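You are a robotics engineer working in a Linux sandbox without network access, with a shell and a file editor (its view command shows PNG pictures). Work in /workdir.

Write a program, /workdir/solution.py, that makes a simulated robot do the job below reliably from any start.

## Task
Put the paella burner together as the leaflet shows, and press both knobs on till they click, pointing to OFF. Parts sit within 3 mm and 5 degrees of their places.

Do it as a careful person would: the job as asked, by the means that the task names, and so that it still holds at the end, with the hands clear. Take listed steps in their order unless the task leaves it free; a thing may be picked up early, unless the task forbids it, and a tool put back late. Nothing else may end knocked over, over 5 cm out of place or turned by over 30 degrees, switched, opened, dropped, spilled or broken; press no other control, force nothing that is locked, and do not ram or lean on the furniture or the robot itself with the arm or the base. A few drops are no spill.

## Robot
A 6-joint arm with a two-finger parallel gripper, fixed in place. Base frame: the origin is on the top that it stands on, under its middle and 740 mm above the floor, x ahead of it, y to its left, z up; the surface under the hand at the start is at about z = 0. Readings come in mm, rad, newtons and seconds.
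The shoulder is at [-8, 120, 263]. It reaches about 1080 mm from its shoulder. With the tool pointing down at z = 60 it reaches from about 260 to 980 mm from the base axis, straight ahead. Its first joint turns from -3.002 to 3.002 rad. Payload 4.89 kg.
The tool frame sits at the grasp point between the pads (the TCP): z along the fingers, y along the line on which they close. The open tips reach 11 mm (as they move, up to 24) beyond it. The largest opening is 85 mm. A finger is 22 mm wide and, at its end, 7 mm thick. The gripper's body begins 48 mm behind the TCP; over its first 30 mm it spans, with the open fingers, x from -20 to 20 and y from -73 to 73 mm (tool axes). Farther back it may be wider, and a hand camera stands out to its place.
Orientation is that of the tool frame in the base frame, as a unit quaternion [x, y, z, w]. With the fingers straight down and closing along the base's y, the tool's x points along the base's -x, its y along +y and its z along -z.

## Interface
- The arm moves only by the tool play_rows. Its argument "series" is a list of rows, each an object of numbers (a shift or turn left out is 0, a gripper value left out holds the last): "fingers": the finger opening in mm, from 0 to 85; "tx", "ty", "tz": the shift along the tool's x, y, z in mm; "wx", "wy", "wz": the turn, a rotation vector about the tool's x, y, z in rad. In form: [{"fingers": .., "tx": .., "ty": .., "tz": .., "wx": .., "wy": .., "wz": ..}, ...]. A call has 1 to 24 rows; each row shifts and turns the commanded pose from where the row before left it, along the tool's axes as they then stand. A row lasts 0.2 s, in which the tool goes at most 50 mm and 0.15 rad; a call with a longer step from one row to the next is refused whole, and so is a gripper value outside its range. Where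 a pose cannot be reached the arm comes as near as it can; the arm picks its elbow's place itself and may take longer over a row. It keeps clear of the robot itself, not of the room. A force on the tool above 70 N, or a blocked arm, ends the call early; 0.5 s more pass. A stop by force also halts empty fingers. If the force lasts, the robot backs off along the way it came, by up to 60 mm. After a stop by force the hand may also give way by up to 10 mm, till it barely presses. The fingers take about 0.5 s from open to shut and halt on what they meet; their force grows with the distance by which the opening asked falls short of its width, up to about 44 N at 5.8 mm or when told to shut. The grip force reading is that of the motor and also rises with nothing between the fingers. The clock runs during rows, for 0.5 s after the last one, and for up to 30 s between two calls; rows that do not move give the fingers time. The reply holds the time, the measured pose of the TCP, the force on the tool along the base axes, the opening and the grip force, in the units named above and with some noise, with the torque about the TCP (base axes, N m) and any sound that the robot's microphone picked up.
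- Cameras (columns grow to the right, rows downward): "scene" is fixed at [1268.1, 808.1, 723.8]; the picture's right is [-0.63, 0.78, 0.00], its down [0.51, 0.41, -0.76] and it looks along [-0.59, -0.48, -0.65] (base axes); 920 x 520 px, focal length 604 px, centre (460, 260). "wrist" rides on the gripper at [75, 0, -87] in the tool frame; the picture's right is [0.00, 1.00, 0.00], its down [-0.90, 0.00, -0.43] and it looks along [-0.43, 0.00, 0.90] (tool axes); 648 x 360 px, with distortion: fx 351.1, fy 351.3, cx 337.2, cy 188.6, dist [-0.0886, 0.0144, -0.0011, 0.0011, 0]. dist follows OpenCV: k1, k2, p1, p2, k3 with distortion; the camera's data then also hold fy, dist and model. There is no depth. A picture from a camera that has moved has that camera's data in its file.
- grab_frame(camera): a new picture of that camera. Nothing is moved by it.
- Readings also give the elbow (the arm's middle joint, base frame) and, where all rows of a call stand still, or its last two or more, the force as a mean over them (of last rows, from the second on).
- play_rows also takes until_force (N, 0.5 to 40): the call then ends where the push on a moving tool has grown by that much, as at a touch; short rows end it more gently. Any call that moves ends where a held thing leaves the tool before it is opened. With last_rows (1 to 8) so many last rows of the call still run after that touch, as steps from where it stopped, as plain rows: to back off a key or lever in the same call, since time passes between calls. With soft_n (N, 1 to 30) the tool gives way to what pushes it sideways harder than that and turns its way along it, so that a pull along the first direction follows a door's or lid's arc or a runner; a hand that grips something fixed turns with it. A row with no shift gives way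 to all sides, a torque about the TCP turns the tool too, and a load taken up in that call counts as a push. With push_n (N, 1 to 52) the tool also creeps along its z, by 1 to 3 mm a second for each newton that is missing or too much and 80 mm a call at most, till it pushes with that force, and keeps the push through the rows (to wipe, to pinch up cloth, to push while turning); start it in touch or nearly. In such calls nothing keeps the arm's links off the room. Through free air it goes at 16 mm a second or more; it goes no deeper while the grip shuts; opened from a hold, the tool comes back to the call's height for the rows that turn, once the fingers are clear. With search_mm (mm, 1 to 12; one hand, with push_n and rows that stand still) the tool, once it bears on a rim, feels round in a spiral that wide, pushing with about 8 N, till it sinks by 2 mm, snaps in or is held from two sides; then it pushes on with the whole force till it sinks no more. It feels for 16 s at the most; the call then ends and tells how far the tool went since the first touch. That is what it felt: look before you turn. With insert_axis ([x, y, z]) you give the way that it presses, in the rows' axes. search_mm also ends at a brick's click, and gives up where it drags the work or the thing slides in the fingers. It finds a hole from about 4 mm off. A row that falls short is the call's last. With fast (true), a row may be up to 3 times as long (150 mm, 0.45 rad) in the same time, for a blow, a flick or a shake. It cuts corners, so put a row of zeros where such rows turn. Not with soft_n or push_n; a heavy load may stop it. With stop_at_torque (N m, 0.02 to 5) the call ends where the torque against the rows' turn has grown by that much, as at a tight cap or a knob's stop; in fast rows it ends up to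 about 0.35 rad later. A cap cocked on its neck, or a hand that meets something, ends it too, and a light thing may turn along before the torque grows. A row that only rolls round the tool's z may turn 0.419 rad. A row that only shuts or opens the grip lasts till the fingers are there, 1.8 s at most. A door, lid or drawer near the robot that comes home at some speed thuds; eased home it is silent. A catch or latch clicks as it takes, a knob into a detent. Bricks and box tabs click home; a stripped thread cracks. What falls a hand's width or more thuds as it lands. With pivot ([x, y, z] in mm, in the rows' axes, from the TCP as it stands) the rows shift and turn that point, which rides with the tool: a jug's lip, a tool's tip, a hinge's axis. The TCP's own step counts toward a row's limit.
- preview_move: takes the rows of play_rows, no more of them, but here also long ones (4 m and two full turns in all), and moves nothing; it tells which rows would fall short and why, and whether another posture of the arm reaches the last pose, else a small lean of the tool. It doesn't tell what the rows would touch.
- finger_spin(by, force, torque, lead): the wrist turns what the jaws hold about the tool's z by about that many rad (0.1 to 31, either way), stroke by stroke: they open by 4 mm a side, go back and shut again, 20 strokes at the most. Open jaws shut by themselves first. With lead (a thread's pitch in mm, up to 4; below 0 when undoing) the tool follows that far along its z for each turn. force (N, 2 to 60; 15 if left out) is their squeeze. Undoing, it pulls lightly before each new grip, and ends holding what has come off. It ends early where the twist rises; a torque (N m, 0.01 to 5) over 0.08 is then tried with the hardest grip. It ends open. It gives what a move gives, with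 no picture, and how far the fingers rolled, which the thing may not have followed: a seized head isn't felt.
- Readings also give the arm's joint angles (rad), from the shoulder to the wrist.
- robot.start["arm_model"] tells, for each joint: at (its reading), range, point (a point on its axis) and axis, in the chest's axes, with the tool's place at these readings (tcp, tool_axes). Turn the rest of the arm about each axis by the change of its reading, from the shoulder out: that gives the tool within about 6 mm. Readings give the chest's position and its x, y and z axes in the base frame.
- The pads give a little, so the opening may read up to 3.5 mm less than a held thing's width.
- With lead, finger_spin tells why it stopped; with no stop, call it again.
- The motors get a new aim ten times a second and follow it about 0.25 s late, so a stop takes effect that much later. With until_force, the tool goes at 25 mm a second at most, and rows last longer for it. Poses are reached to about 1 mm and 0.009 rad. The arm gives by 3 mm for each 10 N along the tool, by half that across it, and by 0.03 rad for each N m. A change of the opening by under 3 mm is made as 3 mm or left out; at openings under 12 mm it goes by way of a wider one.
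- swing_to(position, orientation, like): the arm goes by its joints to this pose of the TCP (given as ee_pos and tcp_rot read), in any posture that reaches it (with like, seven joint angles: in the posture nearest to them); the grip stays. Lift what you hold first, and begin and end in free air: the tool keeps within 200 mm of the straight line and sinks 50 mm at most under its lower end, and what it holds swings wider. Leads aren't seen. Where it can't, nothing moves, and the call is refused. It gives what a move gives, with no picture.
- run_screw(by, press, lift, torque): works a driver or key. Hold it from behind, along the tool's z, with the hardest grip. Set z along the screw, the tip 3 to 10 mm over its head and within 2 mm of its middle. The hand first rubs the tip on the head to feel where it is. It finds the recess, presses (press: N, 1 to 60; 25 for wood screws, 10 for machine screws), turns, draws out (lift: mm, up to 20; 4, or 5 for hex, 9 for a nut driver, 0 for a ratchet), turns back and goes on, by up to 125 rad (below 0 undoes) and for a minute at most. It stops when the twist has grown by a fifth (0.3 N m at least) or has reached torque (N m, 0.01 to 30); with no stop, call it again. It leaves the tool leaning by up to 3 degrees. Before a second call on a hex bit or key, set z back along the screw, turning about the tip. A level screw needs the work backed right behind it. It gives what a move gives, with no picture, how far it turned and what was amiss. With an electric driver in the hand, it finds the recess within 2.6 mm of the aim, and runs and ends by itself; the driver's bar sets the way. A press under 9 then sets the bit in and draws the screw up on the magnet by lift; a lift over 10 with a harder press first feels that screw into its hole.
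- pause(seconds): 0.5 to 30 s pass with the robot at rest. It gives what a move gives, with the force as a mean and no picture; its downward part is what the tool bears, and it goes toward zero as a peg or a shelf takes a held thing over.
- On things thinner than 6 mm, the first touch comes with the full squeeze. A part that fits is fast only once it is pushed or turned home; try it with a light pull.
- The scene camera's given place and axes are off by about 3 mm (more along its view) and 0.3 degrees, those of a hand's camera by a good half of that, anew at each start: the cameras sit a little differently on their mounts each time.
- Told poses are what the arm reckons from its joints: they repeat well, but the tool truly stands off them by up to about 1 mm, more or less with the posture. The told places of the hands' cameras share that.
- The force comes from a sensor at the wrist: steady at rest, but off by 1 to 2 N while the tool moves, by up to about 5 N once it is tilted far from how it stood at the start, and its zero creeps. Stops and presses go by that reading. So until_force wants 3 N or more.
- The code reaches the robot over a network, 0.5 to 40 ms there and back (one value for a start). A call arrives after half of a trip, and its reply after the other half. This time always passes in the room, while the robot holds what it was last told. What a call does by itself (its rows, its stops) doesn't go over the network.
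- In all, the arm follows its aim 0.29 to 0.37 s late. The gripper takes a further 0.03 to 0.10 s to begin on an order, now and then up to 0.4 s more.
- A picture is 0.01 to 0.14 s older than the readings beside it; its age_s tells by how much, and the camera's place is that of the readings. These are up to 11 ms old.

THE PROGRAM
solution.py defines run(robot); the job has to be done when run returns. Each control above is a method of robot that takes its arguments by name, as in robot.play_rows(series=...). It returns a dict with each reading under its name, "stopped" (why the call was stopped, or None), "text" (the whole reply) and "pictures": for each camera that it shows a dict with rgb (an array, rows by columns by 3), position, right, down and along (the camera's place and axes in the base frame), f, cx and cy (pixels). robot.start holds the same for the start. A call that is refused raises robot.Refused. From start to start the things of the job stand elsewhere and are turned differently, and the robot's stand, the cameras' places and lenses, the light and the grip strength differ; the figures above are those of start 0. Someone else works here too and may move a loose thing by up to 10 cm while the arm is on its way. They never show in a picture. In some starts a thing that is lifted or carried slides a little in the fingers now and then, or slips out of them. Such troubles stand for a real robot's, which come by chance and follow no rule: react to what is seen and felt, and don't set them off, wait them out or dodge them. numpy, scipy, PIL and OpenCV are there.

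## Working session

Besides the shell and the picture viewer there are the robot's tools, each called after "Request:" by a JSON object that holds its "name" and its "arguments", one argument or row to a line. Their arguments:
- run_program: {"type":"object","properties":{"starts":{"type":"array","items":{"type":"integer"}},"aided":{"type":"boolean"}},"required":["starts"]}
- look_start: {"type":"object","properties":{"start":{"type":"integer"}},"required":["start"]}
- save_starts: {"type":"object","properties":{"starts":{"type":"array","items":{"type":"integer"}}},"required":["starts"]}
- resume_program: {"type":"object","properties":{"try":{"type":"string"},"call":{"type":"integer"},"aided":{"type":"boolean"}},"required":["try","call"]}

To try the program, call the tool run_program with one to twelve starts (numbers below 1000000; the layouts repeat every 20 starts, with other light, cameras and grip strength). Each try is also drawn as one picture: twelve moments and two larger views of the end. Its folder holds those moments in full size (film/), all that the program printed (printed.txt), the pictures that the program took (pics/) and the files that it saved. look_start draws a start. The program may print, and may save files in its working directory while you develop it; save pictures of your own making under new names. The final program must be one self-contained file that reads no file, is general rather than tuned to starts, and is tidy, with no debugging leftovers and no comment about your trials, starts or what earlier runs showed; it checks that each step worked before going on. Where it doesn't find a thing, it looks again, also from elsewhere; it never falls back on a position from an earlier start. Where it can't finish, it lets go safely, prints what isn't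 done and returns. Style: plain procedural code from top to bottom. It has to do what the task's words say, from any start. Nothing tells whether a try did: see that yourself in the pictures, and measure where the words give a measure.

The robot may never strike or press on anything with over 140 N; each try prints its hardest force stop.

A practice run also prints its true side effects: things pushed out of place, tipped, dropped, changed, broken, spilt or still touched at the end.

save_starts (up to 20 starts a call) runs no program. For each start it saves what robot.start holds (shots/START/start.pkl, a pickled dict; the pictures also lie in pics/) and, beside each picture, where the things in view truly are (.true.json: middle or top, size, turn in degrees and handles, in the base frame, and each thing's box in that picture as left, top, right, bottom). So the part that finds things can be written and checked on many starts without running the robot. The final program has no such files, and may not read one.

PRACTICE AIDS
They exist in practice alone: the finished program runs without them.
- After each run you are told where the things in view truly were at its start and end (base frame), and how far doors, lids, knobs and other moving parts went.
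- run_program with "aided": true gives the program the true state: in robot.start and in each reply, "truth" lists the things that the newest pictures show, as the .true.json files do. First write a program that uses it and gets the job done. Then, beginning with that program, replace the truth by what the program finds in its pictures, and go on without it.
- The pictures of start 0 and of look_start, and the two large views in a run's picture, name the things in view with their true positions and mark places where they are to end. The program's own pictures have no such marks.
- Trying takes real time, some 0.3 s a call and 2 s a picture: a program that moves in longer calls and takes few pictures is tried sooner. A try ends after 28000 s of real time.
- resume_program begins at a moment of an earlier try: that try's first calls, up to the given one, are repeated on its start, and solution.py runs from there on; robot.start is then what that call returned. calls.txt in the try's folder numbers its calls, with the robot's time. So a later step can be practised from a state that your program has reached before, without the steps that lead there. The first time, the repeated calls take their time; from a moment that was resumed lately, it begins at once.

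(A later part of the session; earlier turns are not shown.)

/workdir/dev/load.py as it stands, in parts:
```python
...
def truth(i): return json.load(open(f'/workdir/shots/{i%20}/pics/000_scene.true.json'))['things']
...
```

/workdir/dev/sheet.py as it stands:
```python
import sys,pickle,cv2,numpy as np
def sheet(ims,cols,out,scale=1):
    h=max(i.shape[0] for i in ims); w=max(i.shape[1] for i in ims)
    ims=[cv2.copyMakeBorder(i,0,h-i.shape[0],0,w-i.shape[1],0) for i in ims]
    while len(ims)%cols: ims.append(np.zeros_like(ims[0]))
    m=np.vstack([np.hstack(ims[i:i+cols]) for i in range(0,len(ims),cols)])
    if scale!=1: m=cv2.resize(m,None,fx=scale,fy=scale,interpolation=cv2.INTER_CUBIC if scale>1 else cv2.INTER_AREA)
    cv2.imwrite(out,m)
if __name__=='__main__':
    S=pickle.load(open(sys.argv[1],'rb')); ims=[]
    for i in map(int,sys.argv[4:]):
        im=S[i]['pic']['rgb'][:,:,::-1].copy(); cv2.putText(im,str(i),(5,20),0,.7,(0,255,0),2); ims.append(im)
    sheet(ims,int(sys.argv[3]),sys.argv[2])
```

```bash
cd /workdir && cat src/p2_vision.py
```

```text
# ---------------------------------------------------------------- pictures

PAINTS = {"table": (180, 130, 70), "black": (40, 35, 35), "white": (200, 200, 200), "brass": (160, 110, 0),
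          "red": (150, 35, 30), "dull": (np.nan,) * 3, "hand": (np.nan,) * 3}


def make_view(picture, hidden_by=()):
    """A picture with its camera's pose and lens, and the solids of the hand that stand in front of it."""
    axes = Rotation.from_matrix(np.c_[picture["right"], picture["down"], picture["along"]]).as_matrix()
    lens = np.array([[picture["f"], 0, picture["cx"]], [0, picture.get("fy", picture["f"]), picture["cy"]], [0, 0, 1]])
    return {"rgb": picture["rgb"], "T": pose(picture["position"], axes), "lens": lens,
            "dist": np.array(picture.get("dist", np.zeros(5)), float), "hand": list(hidden_by), "maps": {}}


def project(view, points):
    p = apply(inv(view["T"]), points)
    x, y = np.clip(np.moveaxis(p[..., :2] / np.maximum(p[..., 2:], 1), -1, 0), -1.6, 1.6)
    k1, k2, p1, p2, k3 = view["dist"]
    r = x * x + y * y
    scale = 1 + r * (k1 + r * (k2 + r * k3))
    bent = np.stack([x * scale + 2 * p1 * x * y + p2 * (r + 2 * x * x), y * scale + p1 * (r + 2 * y * y) + 2 * p2 * x * y], -1)
    return np.where(p[..., 2:] > 1, bent * np.diag(view["lens"])[:2] + view["lens"][:2, 2], -1e3)


def rays(view, pixels):
    flat = cv2.undistortPoints(pixels.reshape(-1, 1, 2), view["lens"], view["dist"])[:, 0]
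    return unit(np.c_[flat, np.ones(len(flat))] @ view["T"][:3, :3].T)


def in_picture(view, pixels, margin=4):
    return ((pixels > margin) & (pixels < np.array(view["rgb"].shape[1::-1]) - 1 - margin)).all(-1)


def sample(image, pixels, method=cv2.INTER_LINEAR):
    return cv2.remap(image, pixels.astype(np.float32), None, method)


def first_hit(solids, origin, directions):
    """For each ray, the number of the first solid that it meets (-1 for none) and how far that is."""
    far, which = np.full(len(directions), np.inf), np.full(len(directions), -1)
    for k, s in enumerate(solids):
        middle = s["corners"].mean(0)
        near = np.flatnonzero(norm(middle - origin) ** 2 - (directions @ (middle - origin)) ** 2
                              < ((s["corners"] - middle) ** 2).sum(1).max())
        if len(near):
            slope = directions[near] @ s["planes"][:, :3].T + 1e-12
            t = -(s["planes"] @ np.r_[origin, 1]) / slope
            enter, leave = np.where(slope < 0, t, 0).max(1), np.where(slope > 0, t, np.inf).min(1)
            hit = (enter < leave) & (enter < far[near])
            far[near[hit]], which[near[hit]] = enter[hit], k
    return which, far


def in_sight(view, points, solids, slack=1.0):
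    offset = points - view["T"][:3, 3]
    far = first_hit(solids + view["hand"], view["T"][:3, 3], unit(offset))[1]
    return (far > norm(offset, axis=1) - slack) & in_picture(view, project(view, points))


def uncovered(view, solids):
    """A picture that is 1 where neither the hand nor one of the solids is seen."""
    mask = np.ones(view["rgb"].shape[:2], np.float32)
    for s in list(solids) + view["hand"]:
        corners = s["corners"]
        points = np.vstack([a + np.linspace(0, 1, 9)[:, None, None] * (corners - a) for a in corners[::1 + len(corners) // 9]])
        local = apply(inv(view["T"]), points.reshape(-1, 3))
        ahead = (np.abs(local[:, :2]) < 1.55 * local[:, 2:]).all(1)
        if ahead.sum() > 2:
            pixels = project(view, points.reshape(-1, 3)[ahead])
            cv2.fillConvexPoly(mask, cv2.convexHull(pixels.round().astype(np.int32)), 0)
    return cv2.erode(mask, np.ones((3, 3)))


def ramp(value, low, high):
    return np.clip((value - low) / (high - low), 0, 1)


def colour_maps(view):
    """How much each pixel looks like each material (-1 to 1), judged against the wood in the same picture."""
    if not view["maps"]:
        rgb = cv2.GaussianBlur(view["rgb"].astype(np.float32), (0, 0), 0.7)
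        level = np.log(rgb + 8)
        redness, warmth, light = level[..., 0] - level[..., 1], level[..., 0] - level[..., 2], rgb[..., 0]
        wood = (warmth > 0.5) & (redness > 0.1) & (redness < 0.5) & (light > 50)
        usual = [np.median(m[wood]) for m in (redness, warmth, light)] if wood.sum() > 2000 else (0.28, 0.82, 140)
        redness, warmth = redness - usual[0], warmth - usual[1]
        span = 2 * int(np.clip(22 * view["lens"][0, 0] / view["T"][2, 3], 7, 70)) + 1
        around = cv2.morphologyEx(light, cv2.MORPH_CLOSE, np.ones((span, span)))
        shade = light / np.clip(around, 0.6 * usual[2], 1.25 * usual[2])
        grey, lit = ramp(warmth, -0.25, -0.42), ramp(light / usual[2], 0.4, 0.6)
        red = ramp(redness, 0.25, 0.5) * ramp(light, 20, 40)
        maps = {"red": red, "white": grey * lit, "brass": ramp(warmth, 0.5, 1.1) * lit * (1 - red),
                "wood": (1 - grey) * ramp(np.abs(redness), 0.25, 0.15) * ramp(light / usual[2], 0.3, 0.45),
                "dark": ramp(shade - 0.2 * grey, 0.68, 0.48) * (1 - red)}
        view["maps"] = {name: (2 * m - 1).astype(np.float32) for name, m in maps.items()}
    return view["maps"]


# ---------------------------------------------------------------- coarse search

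def marks(material, weight, points):
    """Template entries: the material is expected at these points, or not if the weight is negative."""
    return [(material, weight / len(points), p) for p in np.array(points, float)]


def grid(xs, ys, zs):
    return np.array([(x, y, z) for x in xs for y in ys for z in zs], float)


def search(views, templates, area, cell, yaws, known=(), count=1, apart=30):
    """The best (score, template number, pose) of templates that stand somewhere in an area of the table."""
    reach = int(max(norm(p[:2]) for template in templates for _, _, p in template) / cell) + 2
    low = np.min(area, 0)[:2]
    nx, ny = ((np.max(area, 0)[:2] - low) / cell).astype(int) + 1
    floor = np.stack(np.meshgrid(low[0] + cell * np.arange(-reach, nx + reach), low[1] + cell * np.arange(-reach, ny + reach), 0.0), -1)[:, :, 0]
    masks = [uncovered(view, known) for view in views]
    layers = {}
    for material, z in {(m, 6 * round(p[2] / 6)) for template in templates for m, _, p in template}:
        total, weight = 0, 0
        for view, mask in zip(views, masks):
            pixels = project(view, floor + z * Z)
            total, weight = total + sample(colour_maps(view)[material] * mask, pixels), weight + sample(mask, pixels)
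        layers[material, z] = cv2.GaussianBlur(total / np.maximum(weight, 1), (0, 0), 0.6)
    found = []
    for number, template in enumerate(templates):
        best, best_yaw = np.full((ny, nx), -9, np.float32), np.zeros((ny, nx))
        for yaw in yaws:
            score = np.zeros((ny, nx), np.float32)
            shifts = np.round(np.array([p for _, _, p in template]) @ turn(Z * yaw).T / cell).astype(int) + reach
            for (material, weight, p), (i, j, _) in zip(template, shifts):
                cv2.scaleAdd(layers[material, 6 * round(p[2] / 6)][j:j + ny, i:i + nx], weight, score, score)
            best_yaw[score > best] = yaw
            best = np.maximum(best, score)
        for _ in range(count):
            j, i = np.unravel_index(best.argmax(), best.shape)
            found.append((float(best[j, i]), number, flat_pose(low[0] + cell * i, low[1] + cell * j, 0, best_yaw[j, i])))
            cv2.circle(best, (int(i), int(j)), int(apart / cell), -9, -1)
    return sorted(found, key=lambda f: -f[0])


def every(degrees, span=360):
    return np.arange(0, span, degrees) * DEG


def around(point, reach):
    return np.array([point[:2] - reach, point[:2] + reach])


def border(x, y, z, step):
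    """Points along a rectangle with half sides x and y."""
    return np.vstack([grid(np.arange(-x, x + 1, step), (-y, y), [z]), grid((-x, x), np.arange(-y, y + 1, step), [z])])


def frame_template():
    spokes = [turn(Z * k * 120 * DEG).T for k in range(3)]
    return (marks("dark", 0.45, np.vstack([grid(range(15, 140, 15), [0], [48]) @ s for s in spokes]))
            + marks("dark", 0.15, np.vstack([grid([150], [0], (24, 72)) @ s for s in spokes]))
            + marks("dark", -0.15, np.vstack([grid(range(40, 140, 20), (-28, 28), [48]) @ s for s in spokes[1:]]))
            + marks("white", 0.25, grid((184, 212, 240), (-47, -15, 15, 47), [66])))


def leaflet_template():
    face = np.vstack([grid(range(-200, 201, 40), [3], [6]), [(x, 0.537 * z, z) for x in (-202, 202) for z in (30, 60, 120, 180, 240)]])
    return (marks("white", 0.5, face) + marks("wood", 0.3, grid(range(-200, 201, 40), [-10], [0]))
            + marks("wood", 0.2, grid((-222, 222), (-6, 2), [0])))


TABLE = (marks("wood", 0.6, np.vstack([border(635, 335, 0, 50), border(400, 150, 0, 100)]))
         + marks("wood", -0.4, border(670, 370, 0, 50)))
RICE_BOX = (marks("white", 0.45, grid((-45, 0, 45), (-20, 20), [180])) + marks("wood", -0.35, grid((-45, 0, 45), (-20, 20), (12, 60, 120)))
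            + marks("wood", 0.2, border(100, 75, 0, 25)))


# ---------------------------------------------------------------- fitting a model to edges

def outline(solids, others, view, step):
    """Points of the solids' contours that should show as edges, with their colour channel and polarity."""
    to_camera, points, along, owner = inv(view["T"]), [], [], []
    for k, s in enumerate(solids):
        local = apply(to_camera, s["corners"])
        if s["paint"] == "dull" or local[:, 2].min() < 30:
            continue
        flat = local[:, :2] / local[:, 2:] * view["lens"][0, 0]
        a = cv2.convexHull(flat.astype(np.float32), returnPoints=False)[:, 0]
        b = np.roll(a, -1)
        ends = np.r_[0, np.cumsum(norm(flat[b] - flat[a], axis=1))]
        run = np.arange(step / 2, ends[-1], step)
        j = np.searchsorted(ends, run) - 1
        edge = s["corners"][b[j]] - s["corners"][a[j]]
        points.append(s["corners"][a[j]] + edge * ((run - ends[j]) / np.diff(ends)[j])[:, None])
        along.append(unit(edge))
        owner.append(np.full(len(j), k))
    if not points:
        return None
    points, along, owner = map(np.concatenate, (points, along, owner))
    pixels = project(view, points)
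    keep = in_picture(view, pixels)
    if keep.sum() < 5:
        return None
    points, along, owner, pixels = points[keep], along[keep], owner[keep], pixels[keep]
    normal = unit(project(view, points + 0.1 * along) - pixels)[:, ::-1] * (1, -1)
    scene = solids + others + view["hand"]
    colours = np.array([PAINTS[s["paint"]] for s in scene] + [PAINTS["table"]], float)
    probes = np.vstack([pixels + shift * normal for shift in (-2, -0.3, 0.5, 2.5)])
    deep, inner, outer, far = first_hit(scene, view["T"][:3, 3], rays(view, probes))[0].reshape(4, -1)
    contrast = np.nan_to_num(colours[outer] - colours[owner])
    channel = np.abs(contrast).argmax(1)
    contrast = contrast[np.arange(len(owner)), channel]
    keep = ((inner == owner) & (colours[deep] == colours[owner]).all(1) & (colours[far] == colours[outer]).all(1)
            & (np.abs(contrast) > 65))
    return [a[keep] for a in (points, pixels, normal, channel, np.sign(contrast))] if keep.sum() >= 5 else None


def edge_offsets(view, pixels, normal, channel, sign, reach):
    """How far along each normal the picture's edge lies, and whether there is one."""
    steps = np.arange(-reach - 1.5, reach + 1.51, 0.5)
    line, rgb = pixels[:, None] + steps[:, None] * normal[:, None], view["rgb"].astype(np.float32)
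    profile = sum(sample(rgb, line + side * normal[:, None, ::-1] * (1, -1), cv2.INTER_CUBIC) for side in (-1, 0, 1)) / 3
    rows = np.arange(len(pixels))
    slope = gaussian_filter1d(profile[rows, :, channel], 1.3, axis=1, order=1, mode="nearest") * 2 * sign[:, None]
    j = (slope * np.exp(-0.5 * (steps / (reach + 1)) ** 2))[:, 3:-3].argmax(1) + 3
    j = j + (slope[rows, j + 1] > slope[rows, j]) - (slope[rows, j - 1] > slope[rows, j])
    before, peak, after = slope[rows, j - 1], slope[rows, j], slope[rows, j + 1]
    offset = steps[j] + 0.25 * (before - after) / np.minimum(before - 2 * peak + after, -1e-6)
    return offset, (peak > 5) & (peak >= before) & (peak >= after)


LOOSE = np.array([8, 8, 8, 0.15, 0.15, 0.15])
ON_TABLE = np.array([8, 8, 0.3, 0.001, 0.001, 0.15])


def fit(kind, T, views, others=(), sigma=LOOSE, axes=None, reaches=(6, 4, 3, 2, 1.5), calibrate=False):
    """Move a model until its contours lie on the edges in the views.

    sigma tells how far it may shift and turn about the given axes (its own by default).
    Returns the pose, the share of the contour that is confirmed, and the camera's mounting error.
    """
    axes = T if axes is None else axes
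    state = np.zeros(13)
    stiffness = 1 / np.r_[sigma, np.repeat([1.5, 0.003] if calibrate else [1e-6, 1e-9], 3), 0.3] ** 2
    result, mount, share = T, np.eye(4), 0.0
    for reach in reaches:
        solids, slopes, errors, expected = placed(SOLIDS[kind], result), [], [], 0
        for view in views:
            view = dict(view, T=view["T"] @ mount)
            contour = outline(solids, list(others), view, 2.5)
            if contour is None:
                continue
            points, pixels, normal, _, sign = contour
            offset, seen = edge_offsets(view, *contour[1:], reach)
            g = np.stack([((project(view, points + 0.05 * e) - pixels) * normal).sum(1) / 0.05 for e in (X, Y, Z)], 1)
            columns = [side * v @ A[:3, :3] for side, A in ((1, axes), (-1, view["T"])) for v in (g, np.cross(points - A[:3, 3], g))]
            slopes.append(np.column_stack(columns + [sign])[seen])
            errors.append((state[12] * sign - offset)[seen])
            expected += len(points)
        if sum(map(len, errors)) < 15:
            return T, 0.0, mount
        slopes, errors, step = np.vstack(slopes), np.concatenate(errors), np.zeros(13)
        for _ in range(6):
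            weights = 1 / (1 + ((errors + slopes @ step) / (0.22 * reach)) ** 2)
            step = -np.linalg.solve(slopes.T @ (weights[:, None] * slopes) + np.diag(stiffness),
                                    slopes.T @ (weights * errors) + stiffness * state)
        share = float((np.abs(errors + slopes @ step) < 0.8).sum() / expected)
        state += step
        result = axes @ pose(state[:3], turn(state[3:6])) @ inv(axes) @ T
        mount = pose(state[6:9], turn(state[9:12]))
    return result, share, mount
```

```bash
cd /workdir && cat src/p3_motion.py && cat dev/ex3.py && cat dev/load.py
```

```text
# ---------------------------------------------------------------- clearance

ROOMY = 25.0
BULKY = ("leaflet", "wall", "stand", "rice box")


def solids_of(job, without=()):
    return [s for thing in job["things"] if not any(thing is w for w in without) for s in placed(SOLIDS[thing["kind"]], thing["T"])]


def obstacles(job, without=(), extra=()):
    """Surface points of what stands on the table; the coarsely known things are kept apart."""
    things = [t for t in job["things"] if not any(t is w for w in without)] + list(extra)
    fine, bulky = ([apply(t["T"], SKIN[t["kind"]]) for t in things if (t["kind"] in BULKY) == big] for big in (False, True))
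    fine, bulky = np.vstack(fine + [-1000 * Z]), np.vstack(bulky)
    return {"points": np.vstack([fine, bulky]), "margin": np.r_[np.zeros(len(fine)), np.full(len(bulky), 7.0)],
            "for arm": np.vstack([fine[::25], bulky]), "fine": cKDTree(fine), "bulky": cKDTree(bulky)}


def from_segment(points, a, b):
    share = np.clip((points - a) @ (b - a) / ((b - a) @ (b - a)), 0, 1)
    return norm(points - a - share[:, None] * (b - a), axis=1).min(initial=1e3)


def hand_solids(opening, made={}):
    if round(opening) not in made:
        made[round(opening)] = finger_solids(round(opening)) + HAND_BODY
    return made[round(opening)]


def clearance(room, T, opening, load=None):
    """The least gap left by hand, arm and load (points in the tool's axes) at a tool pose; negative if out of reach."""
    q = joints_for(T)
    if q is None:
        return -100.0
    hand, line = hand_solids(opening), arm_at(q)[1]
    corners = apply(T, np.vstack([s["corners"] for s in hand]))
    gaps = [ROOMY, corners[:, 2].min() + 1]
    local = apply(inv(T), room["points"])
    near = (np.abs(local - (20, 0, -135)) < (80 + ROOMY, 75 + ROOMY, 160 + ROOMY)).all(1)
    if near.any():
        gaps += [((local[near] @ s["planes"][:, :3].T + s["planes"][:, 3]).max(1) - room["margin"][near]).min() for s in hand]
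    if load is not None:
        carried = apply(T, load)
        gaps += [room["fine"].query(carried, distance_upper_bound=ROOMY)[0].min() - 1,
                 room["bulky"].query(carried, distance_upper_bound=ROOMY)[0].min() - 7, carried[:, 2].min() + 6]
        corners = np.vstack([corners, carried])
    gaps += [from_segment(corners, line[k], line[k + 1]) - radius for k, radius in ((0, 85), (1, 75), (2, 70), (4, 58))]
    gaps += [from_segment(room["for arm"], line[k], line[k + 1]) - radius for k, radius in ((3, 75), (4, 62), (5, 68), (6, 64))]
    gaps += [line[5:, 2].min() - 70]
    return min(gaps)


def straight(A, B, step=25.0):
    distance, angle = gap(A, B)
    count = int(max(distance / step, angle / (0.004 * step))) + 1
    return [blend(A, B, k / count) for k in range(1, count + 1)]


def by_joints(A, B):
    a, b = joints_for(A), joints_for(B)
    if a is None or b is None:
        return None
    count = int(max(np.abs(b - a).max() / 0.12, gap(A, B)[0] / 30)) + 1
    return [arm_at(a + (b - a) * k / count)[0] for k in range(1, count + 1)]


def way_up(room, T, height, opening, load):
    """Poses from T up to a height: straight up or, from under an overhang, with a step aside."""
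    top = max(height - T[2, 3], 0)
    needed = min(clearance(room, T, opening, load) - 1, 6)
    for aside in np.vstack([np.zeros(3), circle(30, 8), circle(60, 8)]):
        low = pose(aside + Z * min(top, 12)) @ T
        way = straight(T, low, 12) + straight(low, pose(aside + Z * top) @ T, 15)
        if all(clearance(room, P, opening, load) >= needed for P in way):
            return way
        if load is None or joints_for(raised(T, top)) is None:
            return None
    return None


def plan_way(room, start, goal, opening, load=None, hub=None):
    """Free poses from start to goal, over the lowest height that leaves room; failing that, by way of the hub."""
    for height in (0, 130, 170, 210, 260, 320, 380, 440):
        if 0 < height <= min(start[2, 3], goal[2, 3]):
            continue
        up, down = way_up(room, start, height, opening, load), way_up(room, goal, height, opening, load)
        across = up and down and by_joints(up[-1], down[-1])
        if across:
            needed = min(clearance(room, up[-1], opening, load) - 1, clearance(room, down[-1], opening, load) - 1, 15)
            if all(clearance(room, P, opening, load) >= max(needed, 3) for P in across):
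                return [up, across, down[-2::-1] + [goal]]
    if hub is not None:
        first, second = plan_way(room, start, hub, opening, load), plan_way(room, hub, goal, opening, load)
        return first and second and first + second
    return None


# ---------------------------------------------------------------- moving

def note(job, reply):
    job["reply"] = reply
    job["tool"] = pose(reply["ee_pos"], Rotation.from_quat(reply["tcp_rot"]).as_matrix())
    job["joints"] = np.delete(reply["joint angles"], 2)
    job["opening"] = reply["grip_width"]
    return reply


def rest(job, seconds=0.5):
    """Wait, and return the mean force on the tool."""
    return np.array(note(job, job["robot"].pause(seconds=seconds))["mean force"])


def paced(poses, pace):
    """Resample a path into rows of at most pace mm that start and end gently."""
    lengths = [max(d / pace, a / min(0.0045 * pace, 0.14), 1e-6) for d, a in map(gap, poses, poses[1:])]
    ends = np.r_[0, np.cumsum(lengths)]
    count = int(ends[-1]) + 1
    speeds = np.r_[0.35, 0.7, np.ones(count - 2), 0.65, 0.3] if count > 2 else np.array([0.4, 1, 0.6] if count > 1 else [1.0])
    reached = np.cumsum(speeds) / speeds.sum() * ends[-1]
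    legs = np.minimum(np.searchsorted(ends, reached), len(lengths)) - 1
    return [blend(poses[k], poses[k + 1], (s - ends[k]) / lengths[k]) for k, s in zip(legs, reached)]


def follow(job, legs, pace=45.0, **options):
    """Move along some lists of poses. Returns None, or the reason why the move was cut short."""
    poses = [job["tool"]]
    for leg in legs:
        if max(gap(poses[-1], P)[0] + 100 * gap(poses[-1], P)[1] for P in leg) > 0.05:
            poses += paced([poses[-1]] + leg, pace)
    steps = [inv(A) @ B for A, B in zip(poses, poses[1:])]
    rows = [dict(zip(("tx", "ty", "tz", "wx", "wy", "wz"), map(float, np.r_[S[:3, 3], rotvec(S)]))) for S in steps]
    for first in range(0, len(rows), 24):
        stopped = note(job, job["robot"].play_rows(series=rows[first:first + 24], **options))["stopped"]
        if stopped:
            return stopped
    return None


def glide(job, goal, pace=20.0, **options):
    return follow(job, [[goal]], pace, **options)


def set_fingers(job, opening):
    note(job, job["robot"].play_rows(series=[{"fingers": float(opening)}]))
    rest(job)


def load_of(job):
    held = job["held"]
    return None if held is None else apply(held["in hand"], SKIN[held["kind"]][::3])


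def travel(job, goal):
    """Go to a pose through free air. Returns whether the hand got there."""
    room, load = obstacles(job, [job["held"]]), load_of(job)
    way = plan_way(room, job["tool"], goal, job["opening"], load, job["hub"])
    if way is None or follow(job, way, 45 if load is None else 32):
        return False
    return gap(job["tool"], goal)[0] < 10


# ---------------------------------------------------------------- looking

def look(job):
    """A picture from the hand's camera, taken at rest."""
    rest(job)
    picture = job["robot"].grab_frame(camera="wrist")["pictures"]["wrist"]
    view = make_view(picture, placed(finger_solids(job["opening"], 1.2), job["tool"]))
    view["T"] = view["T"] @ job["mount"]
    return view


def look_from_afar(job):
    return make_view(job["robot"].grab_frame(camera="scene")["pictures"]["scene"])


def vantage(target, distance, bearing, slant):
    """The tool pose that shows a target above the fingers, along a line that is slant off the vertical."""
    axes = turn(Z * bearing) @ turn(-Y * (slant - 17 * DEG)) @ np.diag([-1.0, 1, -1])
    return pose(target - axes @ apply(CAMERA, distance * unit(np.array([0, -0.15, 1]))), axes)


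def look_at(job, target, distance, slant, earlier=(), bearing=None):
    """Picture a target from about this distance and slant, from another side than in the earlier views."""
    room, options = obstacles(job, [job["held"]]), []
    for stretch in (1, 1.25, 1.6, 0.8):
        for lean in (0, -12, 12, 24, -24):
            for way in every(20):
                T = vantage(target, distance * stretch, way, slant + lean * DEG)
                q = joints_for(T)
                if q is not None:
                    sight = unit(apply(T, CAMERA[:3, 3]) - target)
                    alike = sum(max(0, 0.55 - norm(sight - unit(v["T"][:3, 3] - target))) for v in earlier)
                    off = 0 if bearing is None else abs(wrap(way - bearing))
                    options.append((3 * abs(stretch - 1) + abs(lean) / 20 + 6 * alike + 1.5 * off + 0.2 * norm(q - job["joints"]), T))
    tries = 0
    for _, T in sorted(options, key=lambda o: o[0]):
        if tries < 6 and clearance(room, T, job["opening"], load_of(job)) > 18:
            if travel(job, T):
                return [look(job)]
            tries += 1
    return []


import pickle
def run(robot):
    job={"robot":robot,"things":[{"kind":"stand","T":np.eye(4)}],"held":None,"mount":np.eye(4),"hub":None}
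    note(job,robot.start)
    v=make_view(robot.start["pictures"]["scene"]); stand=SOLIDS['stand']
    table=search([v],[TABLE],around(np.zeros(2),700),12,every(2,180))[0][2]
    L=search([v],[leaflet_template()],apply(table,border(400,230,0,400)),6,every(2),stand)[0][2]
    if L[:3,1]@table[:3,1]<0: table=table@flat_pose(0,0,0,np.pi)
    F=search([v],[frame_template()],apply(table,border(650,350,0,650)),5,every(3),stand)[0][2]
    job["things"]+=[{"kind":"leaflet","T":L},{"kind":"wall","T":table@pose((0,355,0))},{"kind":"frame","T":F}]
    views=[]
    xs=sorted((-480,-240,0,240,480),key=lambda x:norm(apply(table,(x,-130,0))))
    for x in xs:
        views+=look_at(job,apply(table,(x,-130,0)),520,8*DEG)
        print('survey',x,len(views),job['tool'][:3,3],job['reply']['time'])
    views.append(look_from_afar(job))
    F=search(views,[frame_template()],around(F[:3,3],120),4,every(2),stand)[0][2]
    F,share,_=fit('frame',F,views[:-1],sigma=ON_TABLE); job['things'][-1]['T']=F
    cal=[]
    for k,(x,d,s) in enumerate(((170,200,15),(20,260,40),(170,200,40),(20,260,15),(100,300,5),(100,230,30))):
        cal+=look_at(job,apply(F,(x,0,50)),d,s*DEG,bearing=heading(F[:3,3])+(k-2.5)*60*DEG)
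        print('cal',len(cal),job['tool'][:3,3],job['reply']['time'])
    pickle.dump(dict(views=[dict(w,maps={}) for w in views],cal=cal,table=table,L=L,F=F),open('survey.pkl','wb'))
import glob, pickle, json, time
for f in sorted(glob.glob('/workdir/src/p[0-9]*.py')): exec(compile(open(f).read(),f,'exec'))
from sheet import sheet
np.set_printoptions(precision=2,suppress=True,linewidth=170)
def truth(i): return json.load(open(f'/workdir/shots/{i%20}/pics/000_scene.true.json'))['things']
def desc(T): return f"({T[0,3]:.1f},{T[1,3]:.1f},{T[2,3]:.1f}) ypr {Rotation.from_matrix(T[:3,:3]).as_euler('ZYX',degrees=True).round(1)}"
def overlay(view,things,k=1,gam=.8):
    im=cv2.resize((255*(view['rgb'][:,:,::-1]/255.)**gam).astype(np.uint8),None,fx=k,fy=k,interpolation=cv2.INTER_CUBIC)
    for kind,T in things:
        for s in placed(SOLIDS[kind],T):
            if apply(inv(view['T']),s['corners'])[:,2].min()<20 or (s['paint']=='red' and False): continue
            px=(project(view,s['corners'])+.5)*k-.5
            if s['paint']=='red':
                for u in px[[0,8]]: cv2.circle(im,tuple(u.round().astype(int)),1,(0,255,0),-1)
            else: cv2.polylines(im,[cv2.convexHull((px*8).round().astype(np.int32))],True,(0,255,0),1,cv2.LINE_AA,3)
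    return im
```

View /workdir/start0/pics/000_scene.png

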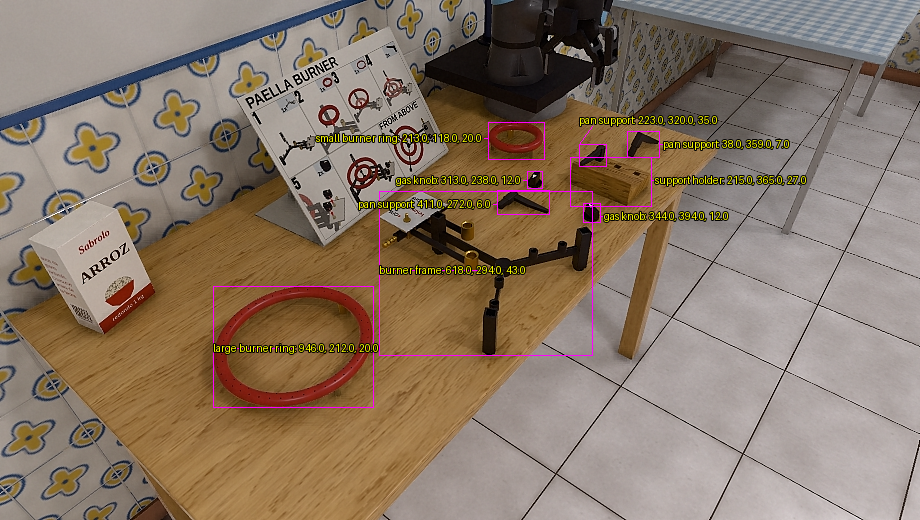

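```bash
cd /workdir && cat dev/sheet.py && cat > dev/t.py <<'E'
exec(open('load.py').read())
ims=[]
for s in (3,6):
    d=pickle.load(open(f'../runs/006_start{s}/survey.pkl','rb'))
    ims+=[v['rgb'][:,:,::-1].copy() for v in d['views'][:5]]+[cv2.resize(d['views'][5]['rgb'][:,:,::-1],(648,360))]
sheet(ims,3,'/tmp/a.png',1)
print(json.dumps(truth(3))[:2500])
E
cd dev && python t.py
```

```text
import sys,pickle,cv2,numpy as np
def sheet(ims,cols,out,scale=1):
    h=max(i.shape[0] for i in ims); w=max(i.shape[1] for i in ims)
    ims=[cv2.copyMakeBorder(i,0,h-i.shape[0],0,w-i.shape[1],0) for i in ims]
    while len(ims)%cols: ims.append(np.zeros_like(ims[0]))
    m=np.vstack([np.hstack(ims[i:i+cols]) for i in range(0,len(ims),cols)])
    if scale!=1: m=cv2.resize(m,None,fx=scale,fy=scale,interpolation=cv2.INTER_CUBIC if scale>1 else cv2.INTER_AREA)
    cv2.imwrite(out,m)
if __name__=='__main__':
    S=pickle.load(open(sys.argv[1],'rb')); ims=[]
    for i in map(int,sys.argv[4:]):
        im=S[i]['pic']['rgb'][:,:,::-1].copy(); cv2.putText(im,str(i),(5,20),0,.7,(0,255,0),2); ims.append(im)
    sheet(ims,int(sys.argv[3]),sys.argv[2])
[{"name": "burner frame", "centre": [590.0, -155.0, 43.0], "size": [337.0, 287.0, 85.0], "yaw": 3.0, "tilt": 0, "foot_top_z": [0.0, 85.0], "box": [419, 152, 548, 281]}, {"name": "small burner ring", "centre": [881.0, -71.0, 20.0], "size": [128.0, 128.0, 39.0], "yaw": 6.0, "tilt": 0, "foot_top_z": [0.0, 39.0], "box": [540, 292, 598, 346]}, {"name": "large burner ring", "centre": [259.0, -190.0, 20.0], "size": [238.0, 238.0, 39.0], "yaw": -95.0, "tilt": 0, "foot_top_z": [0.0, 39.0], "box": [403, 110, 486, 172]}, {"name": "pan support", "centre": [826.0, -365.0, -13.0], "size": [93.0, 16.0, 58.0], "yaw": -70.0, "tilt": 0, "foot_top_z": [-42.0, 16.0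], "box": [418, 321, 454, 355]}, {"name": "pan support", "centre": [1051.0, -215.0, 6.0], "size": [93.0, 16.0, 58.0], "yaw": -38.0, "tilt": 90, "foot_top_z": [-4.0, 17.0], "box": [515, 389, 545, 442]}, {"name": "pan support", "centre": [927.0, -203.0, 6.0], "size": [93.0, 16.0, 58.0], "yaw": -15.0, "tilt": 90, "foot_top_z": [-4.0, 17.0], "box": [508, 337, 536, 379]}, {"name": "gas knob", "centre": [632.0, -354.0, 12.0], "size": [32.0, 32.0, 24.0], "yaw": 139.0, "tilt": 0, "foot_top_z": [0.0, 24.0], "box": [415, 254, 428, 270]}, {"name": "gas knob", "centre": [720.0, -346.0, 12.0], "size": [32.0, 32.0, 24.0], "yaw": -59.0, "tilt": 0, "foot_top_z": [0.0, 24.0], "box": [426, 284, 440, 300]}]
```

View /tmp/a.png

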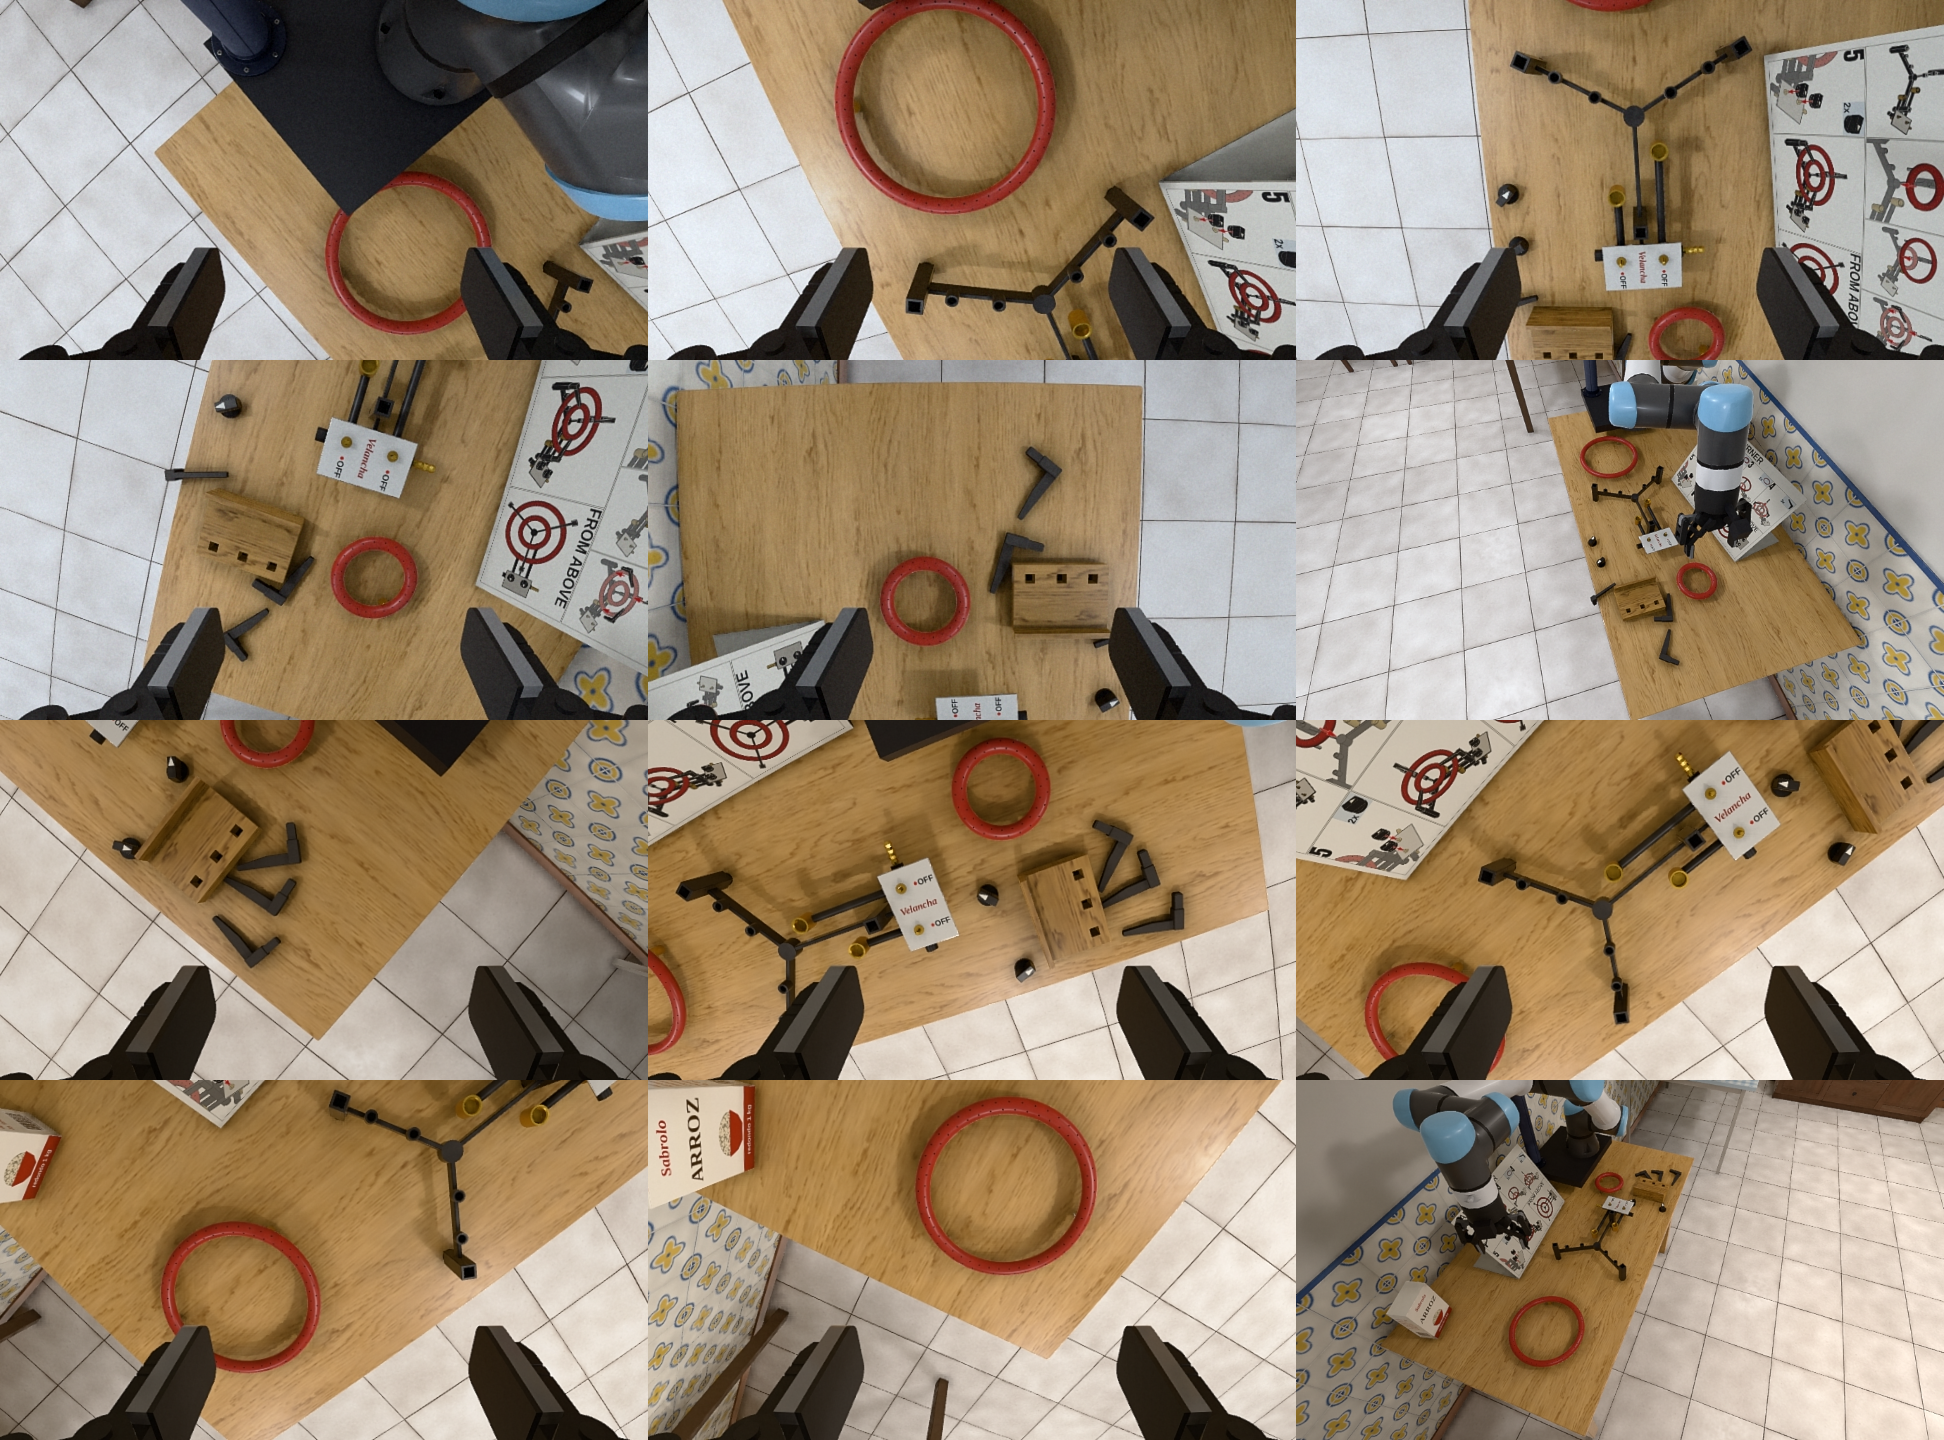

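```bash
cd /workdir/dev && cat > t.py <<'E'
exec(open('load.py').read())
S=pickle.load(open('shots4.pkl','rb'))
print([(i,s['name']) for i,s in enumerate(S)])
idx=[i for i,s in enumerate(S) if 'ring' in s['name']]
sheet([S[i]['pic']['rgb'][:,:,::-1].copy() for i in idx[:2]+idx[3:4]+idx[-4:-1]],3,'/tmp/a.png',1)
E
python t.py
```

```text
[(0, 'frame0'), (1, 'frame90'), (2, 'frame170'), (3, 'frame-90'), (4, 'hub0'), (5, 'hub90'), (6, 'hub170'), (7, 'hub-90'), (8, 'plate0'), (9, 'plate90'), (10, 'plate170'), (11, 'plate-90'), (12, 'plate-90'), (13, 'plate0'), (14, 'post0'), (15, 'post-90'), (16, 'post-90'), (17, 'post170'), (18, 'side'), (19, 'side2'), (20, 'leaf'), (21, 'leaf'), (22, 'leaf'), (23, 'large0'), (24, 'large0'), (25, 'large-60'), (26, 'small170'), (27, 'small-90'), (28, 'small-90'), (29, 'small-140'), (30, 'sup0'), (31, 'sup90'), (32, 'sup170'), (33, 'sup-90'), (34, 'hold0'), (35, 'hold90'), (36, 'hold170'), (37, 'hold-90'), (38, 'knob0'), (39, 'knob90'), (40, 'knob170'), (41, 'knob-90'), (42, 'knob0')]Traceback (most recent call last):
  File "/workdir/dev/t.py", line 5, in <module>
    sheet([S[i]['pic']['rgb'][:,:,::-1].copy() for i in idx[:2]+idx[3:4]+idx[-4:-1]],3,'/tmp/a.png',1)
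    ~~~~~^^^^^^^^^^^^^^^^^^^^^^^^^^^^^^^^^^^^^^^^^^^^^^^^^^^^^^^^^^^^^^^^^^^^^^^^^^^^^^^^^^^^^^^^^^^^^
  File "/workdir/dev/sheet.py", line 3, in sheet
    h=max(i.shape[0] for i in ims); w=max(i.shape[1] for i in ims)
ValueError: max() iterable argument is empty
```

View /tmp/a.png

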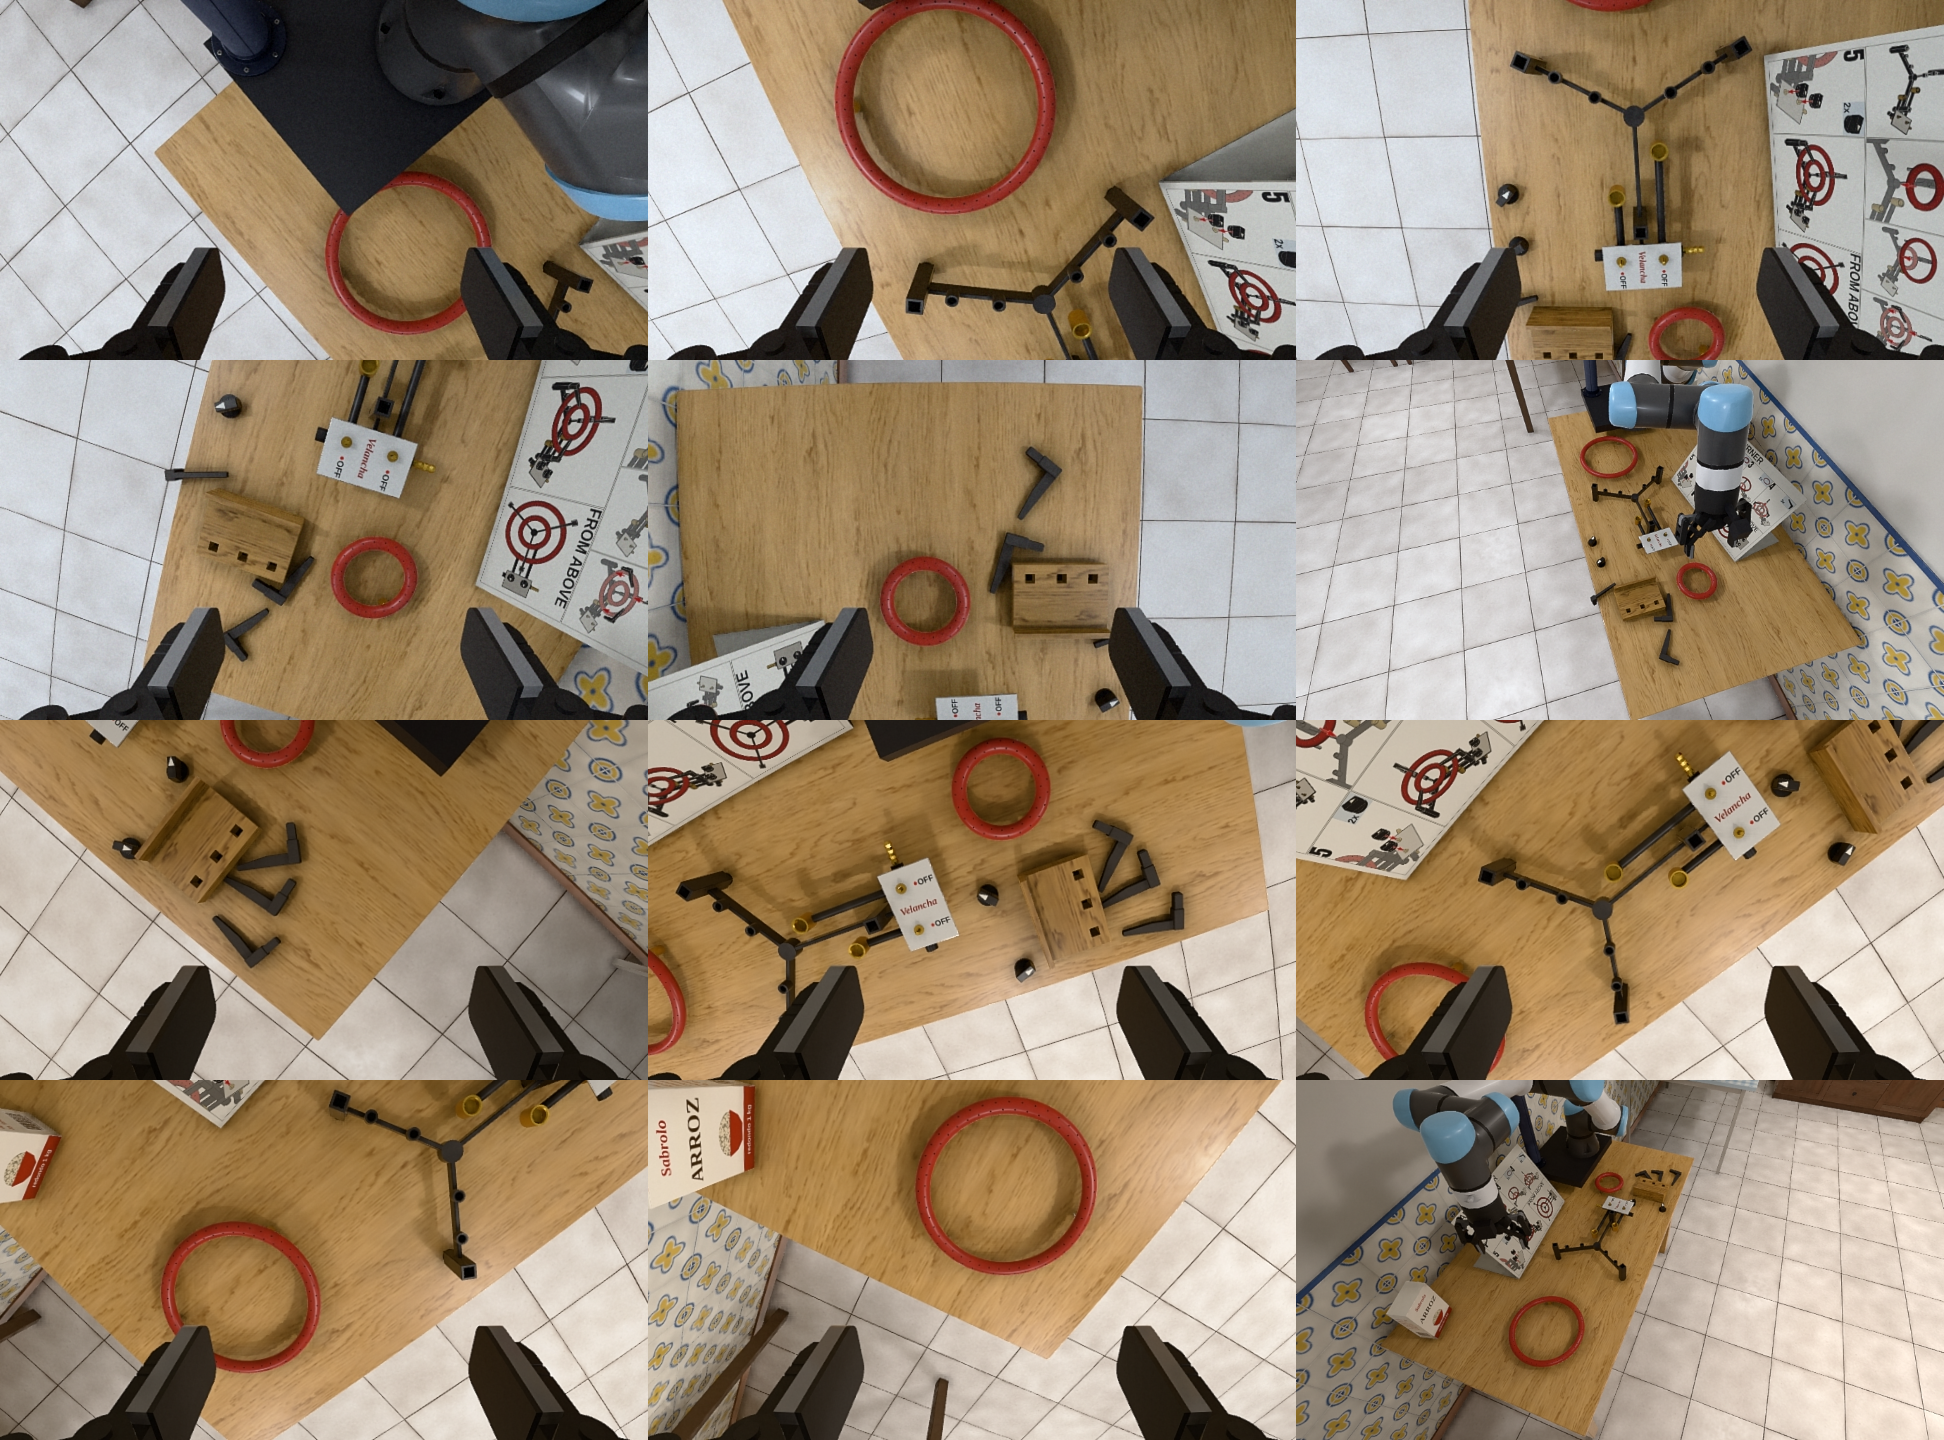

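```bash
cd /workdir/dev && cat > t.py <<'E'
exec(open('load.py').read())
S=pickle.load(open('shots4.pkl','rb'))
sheet([S[i]['pic']['rgb'][:,:,::-1].copy() for i in (24,25,28,29)],2,'/tmp/a.png',1)
E
python t.py
```

```text
(no output)
```

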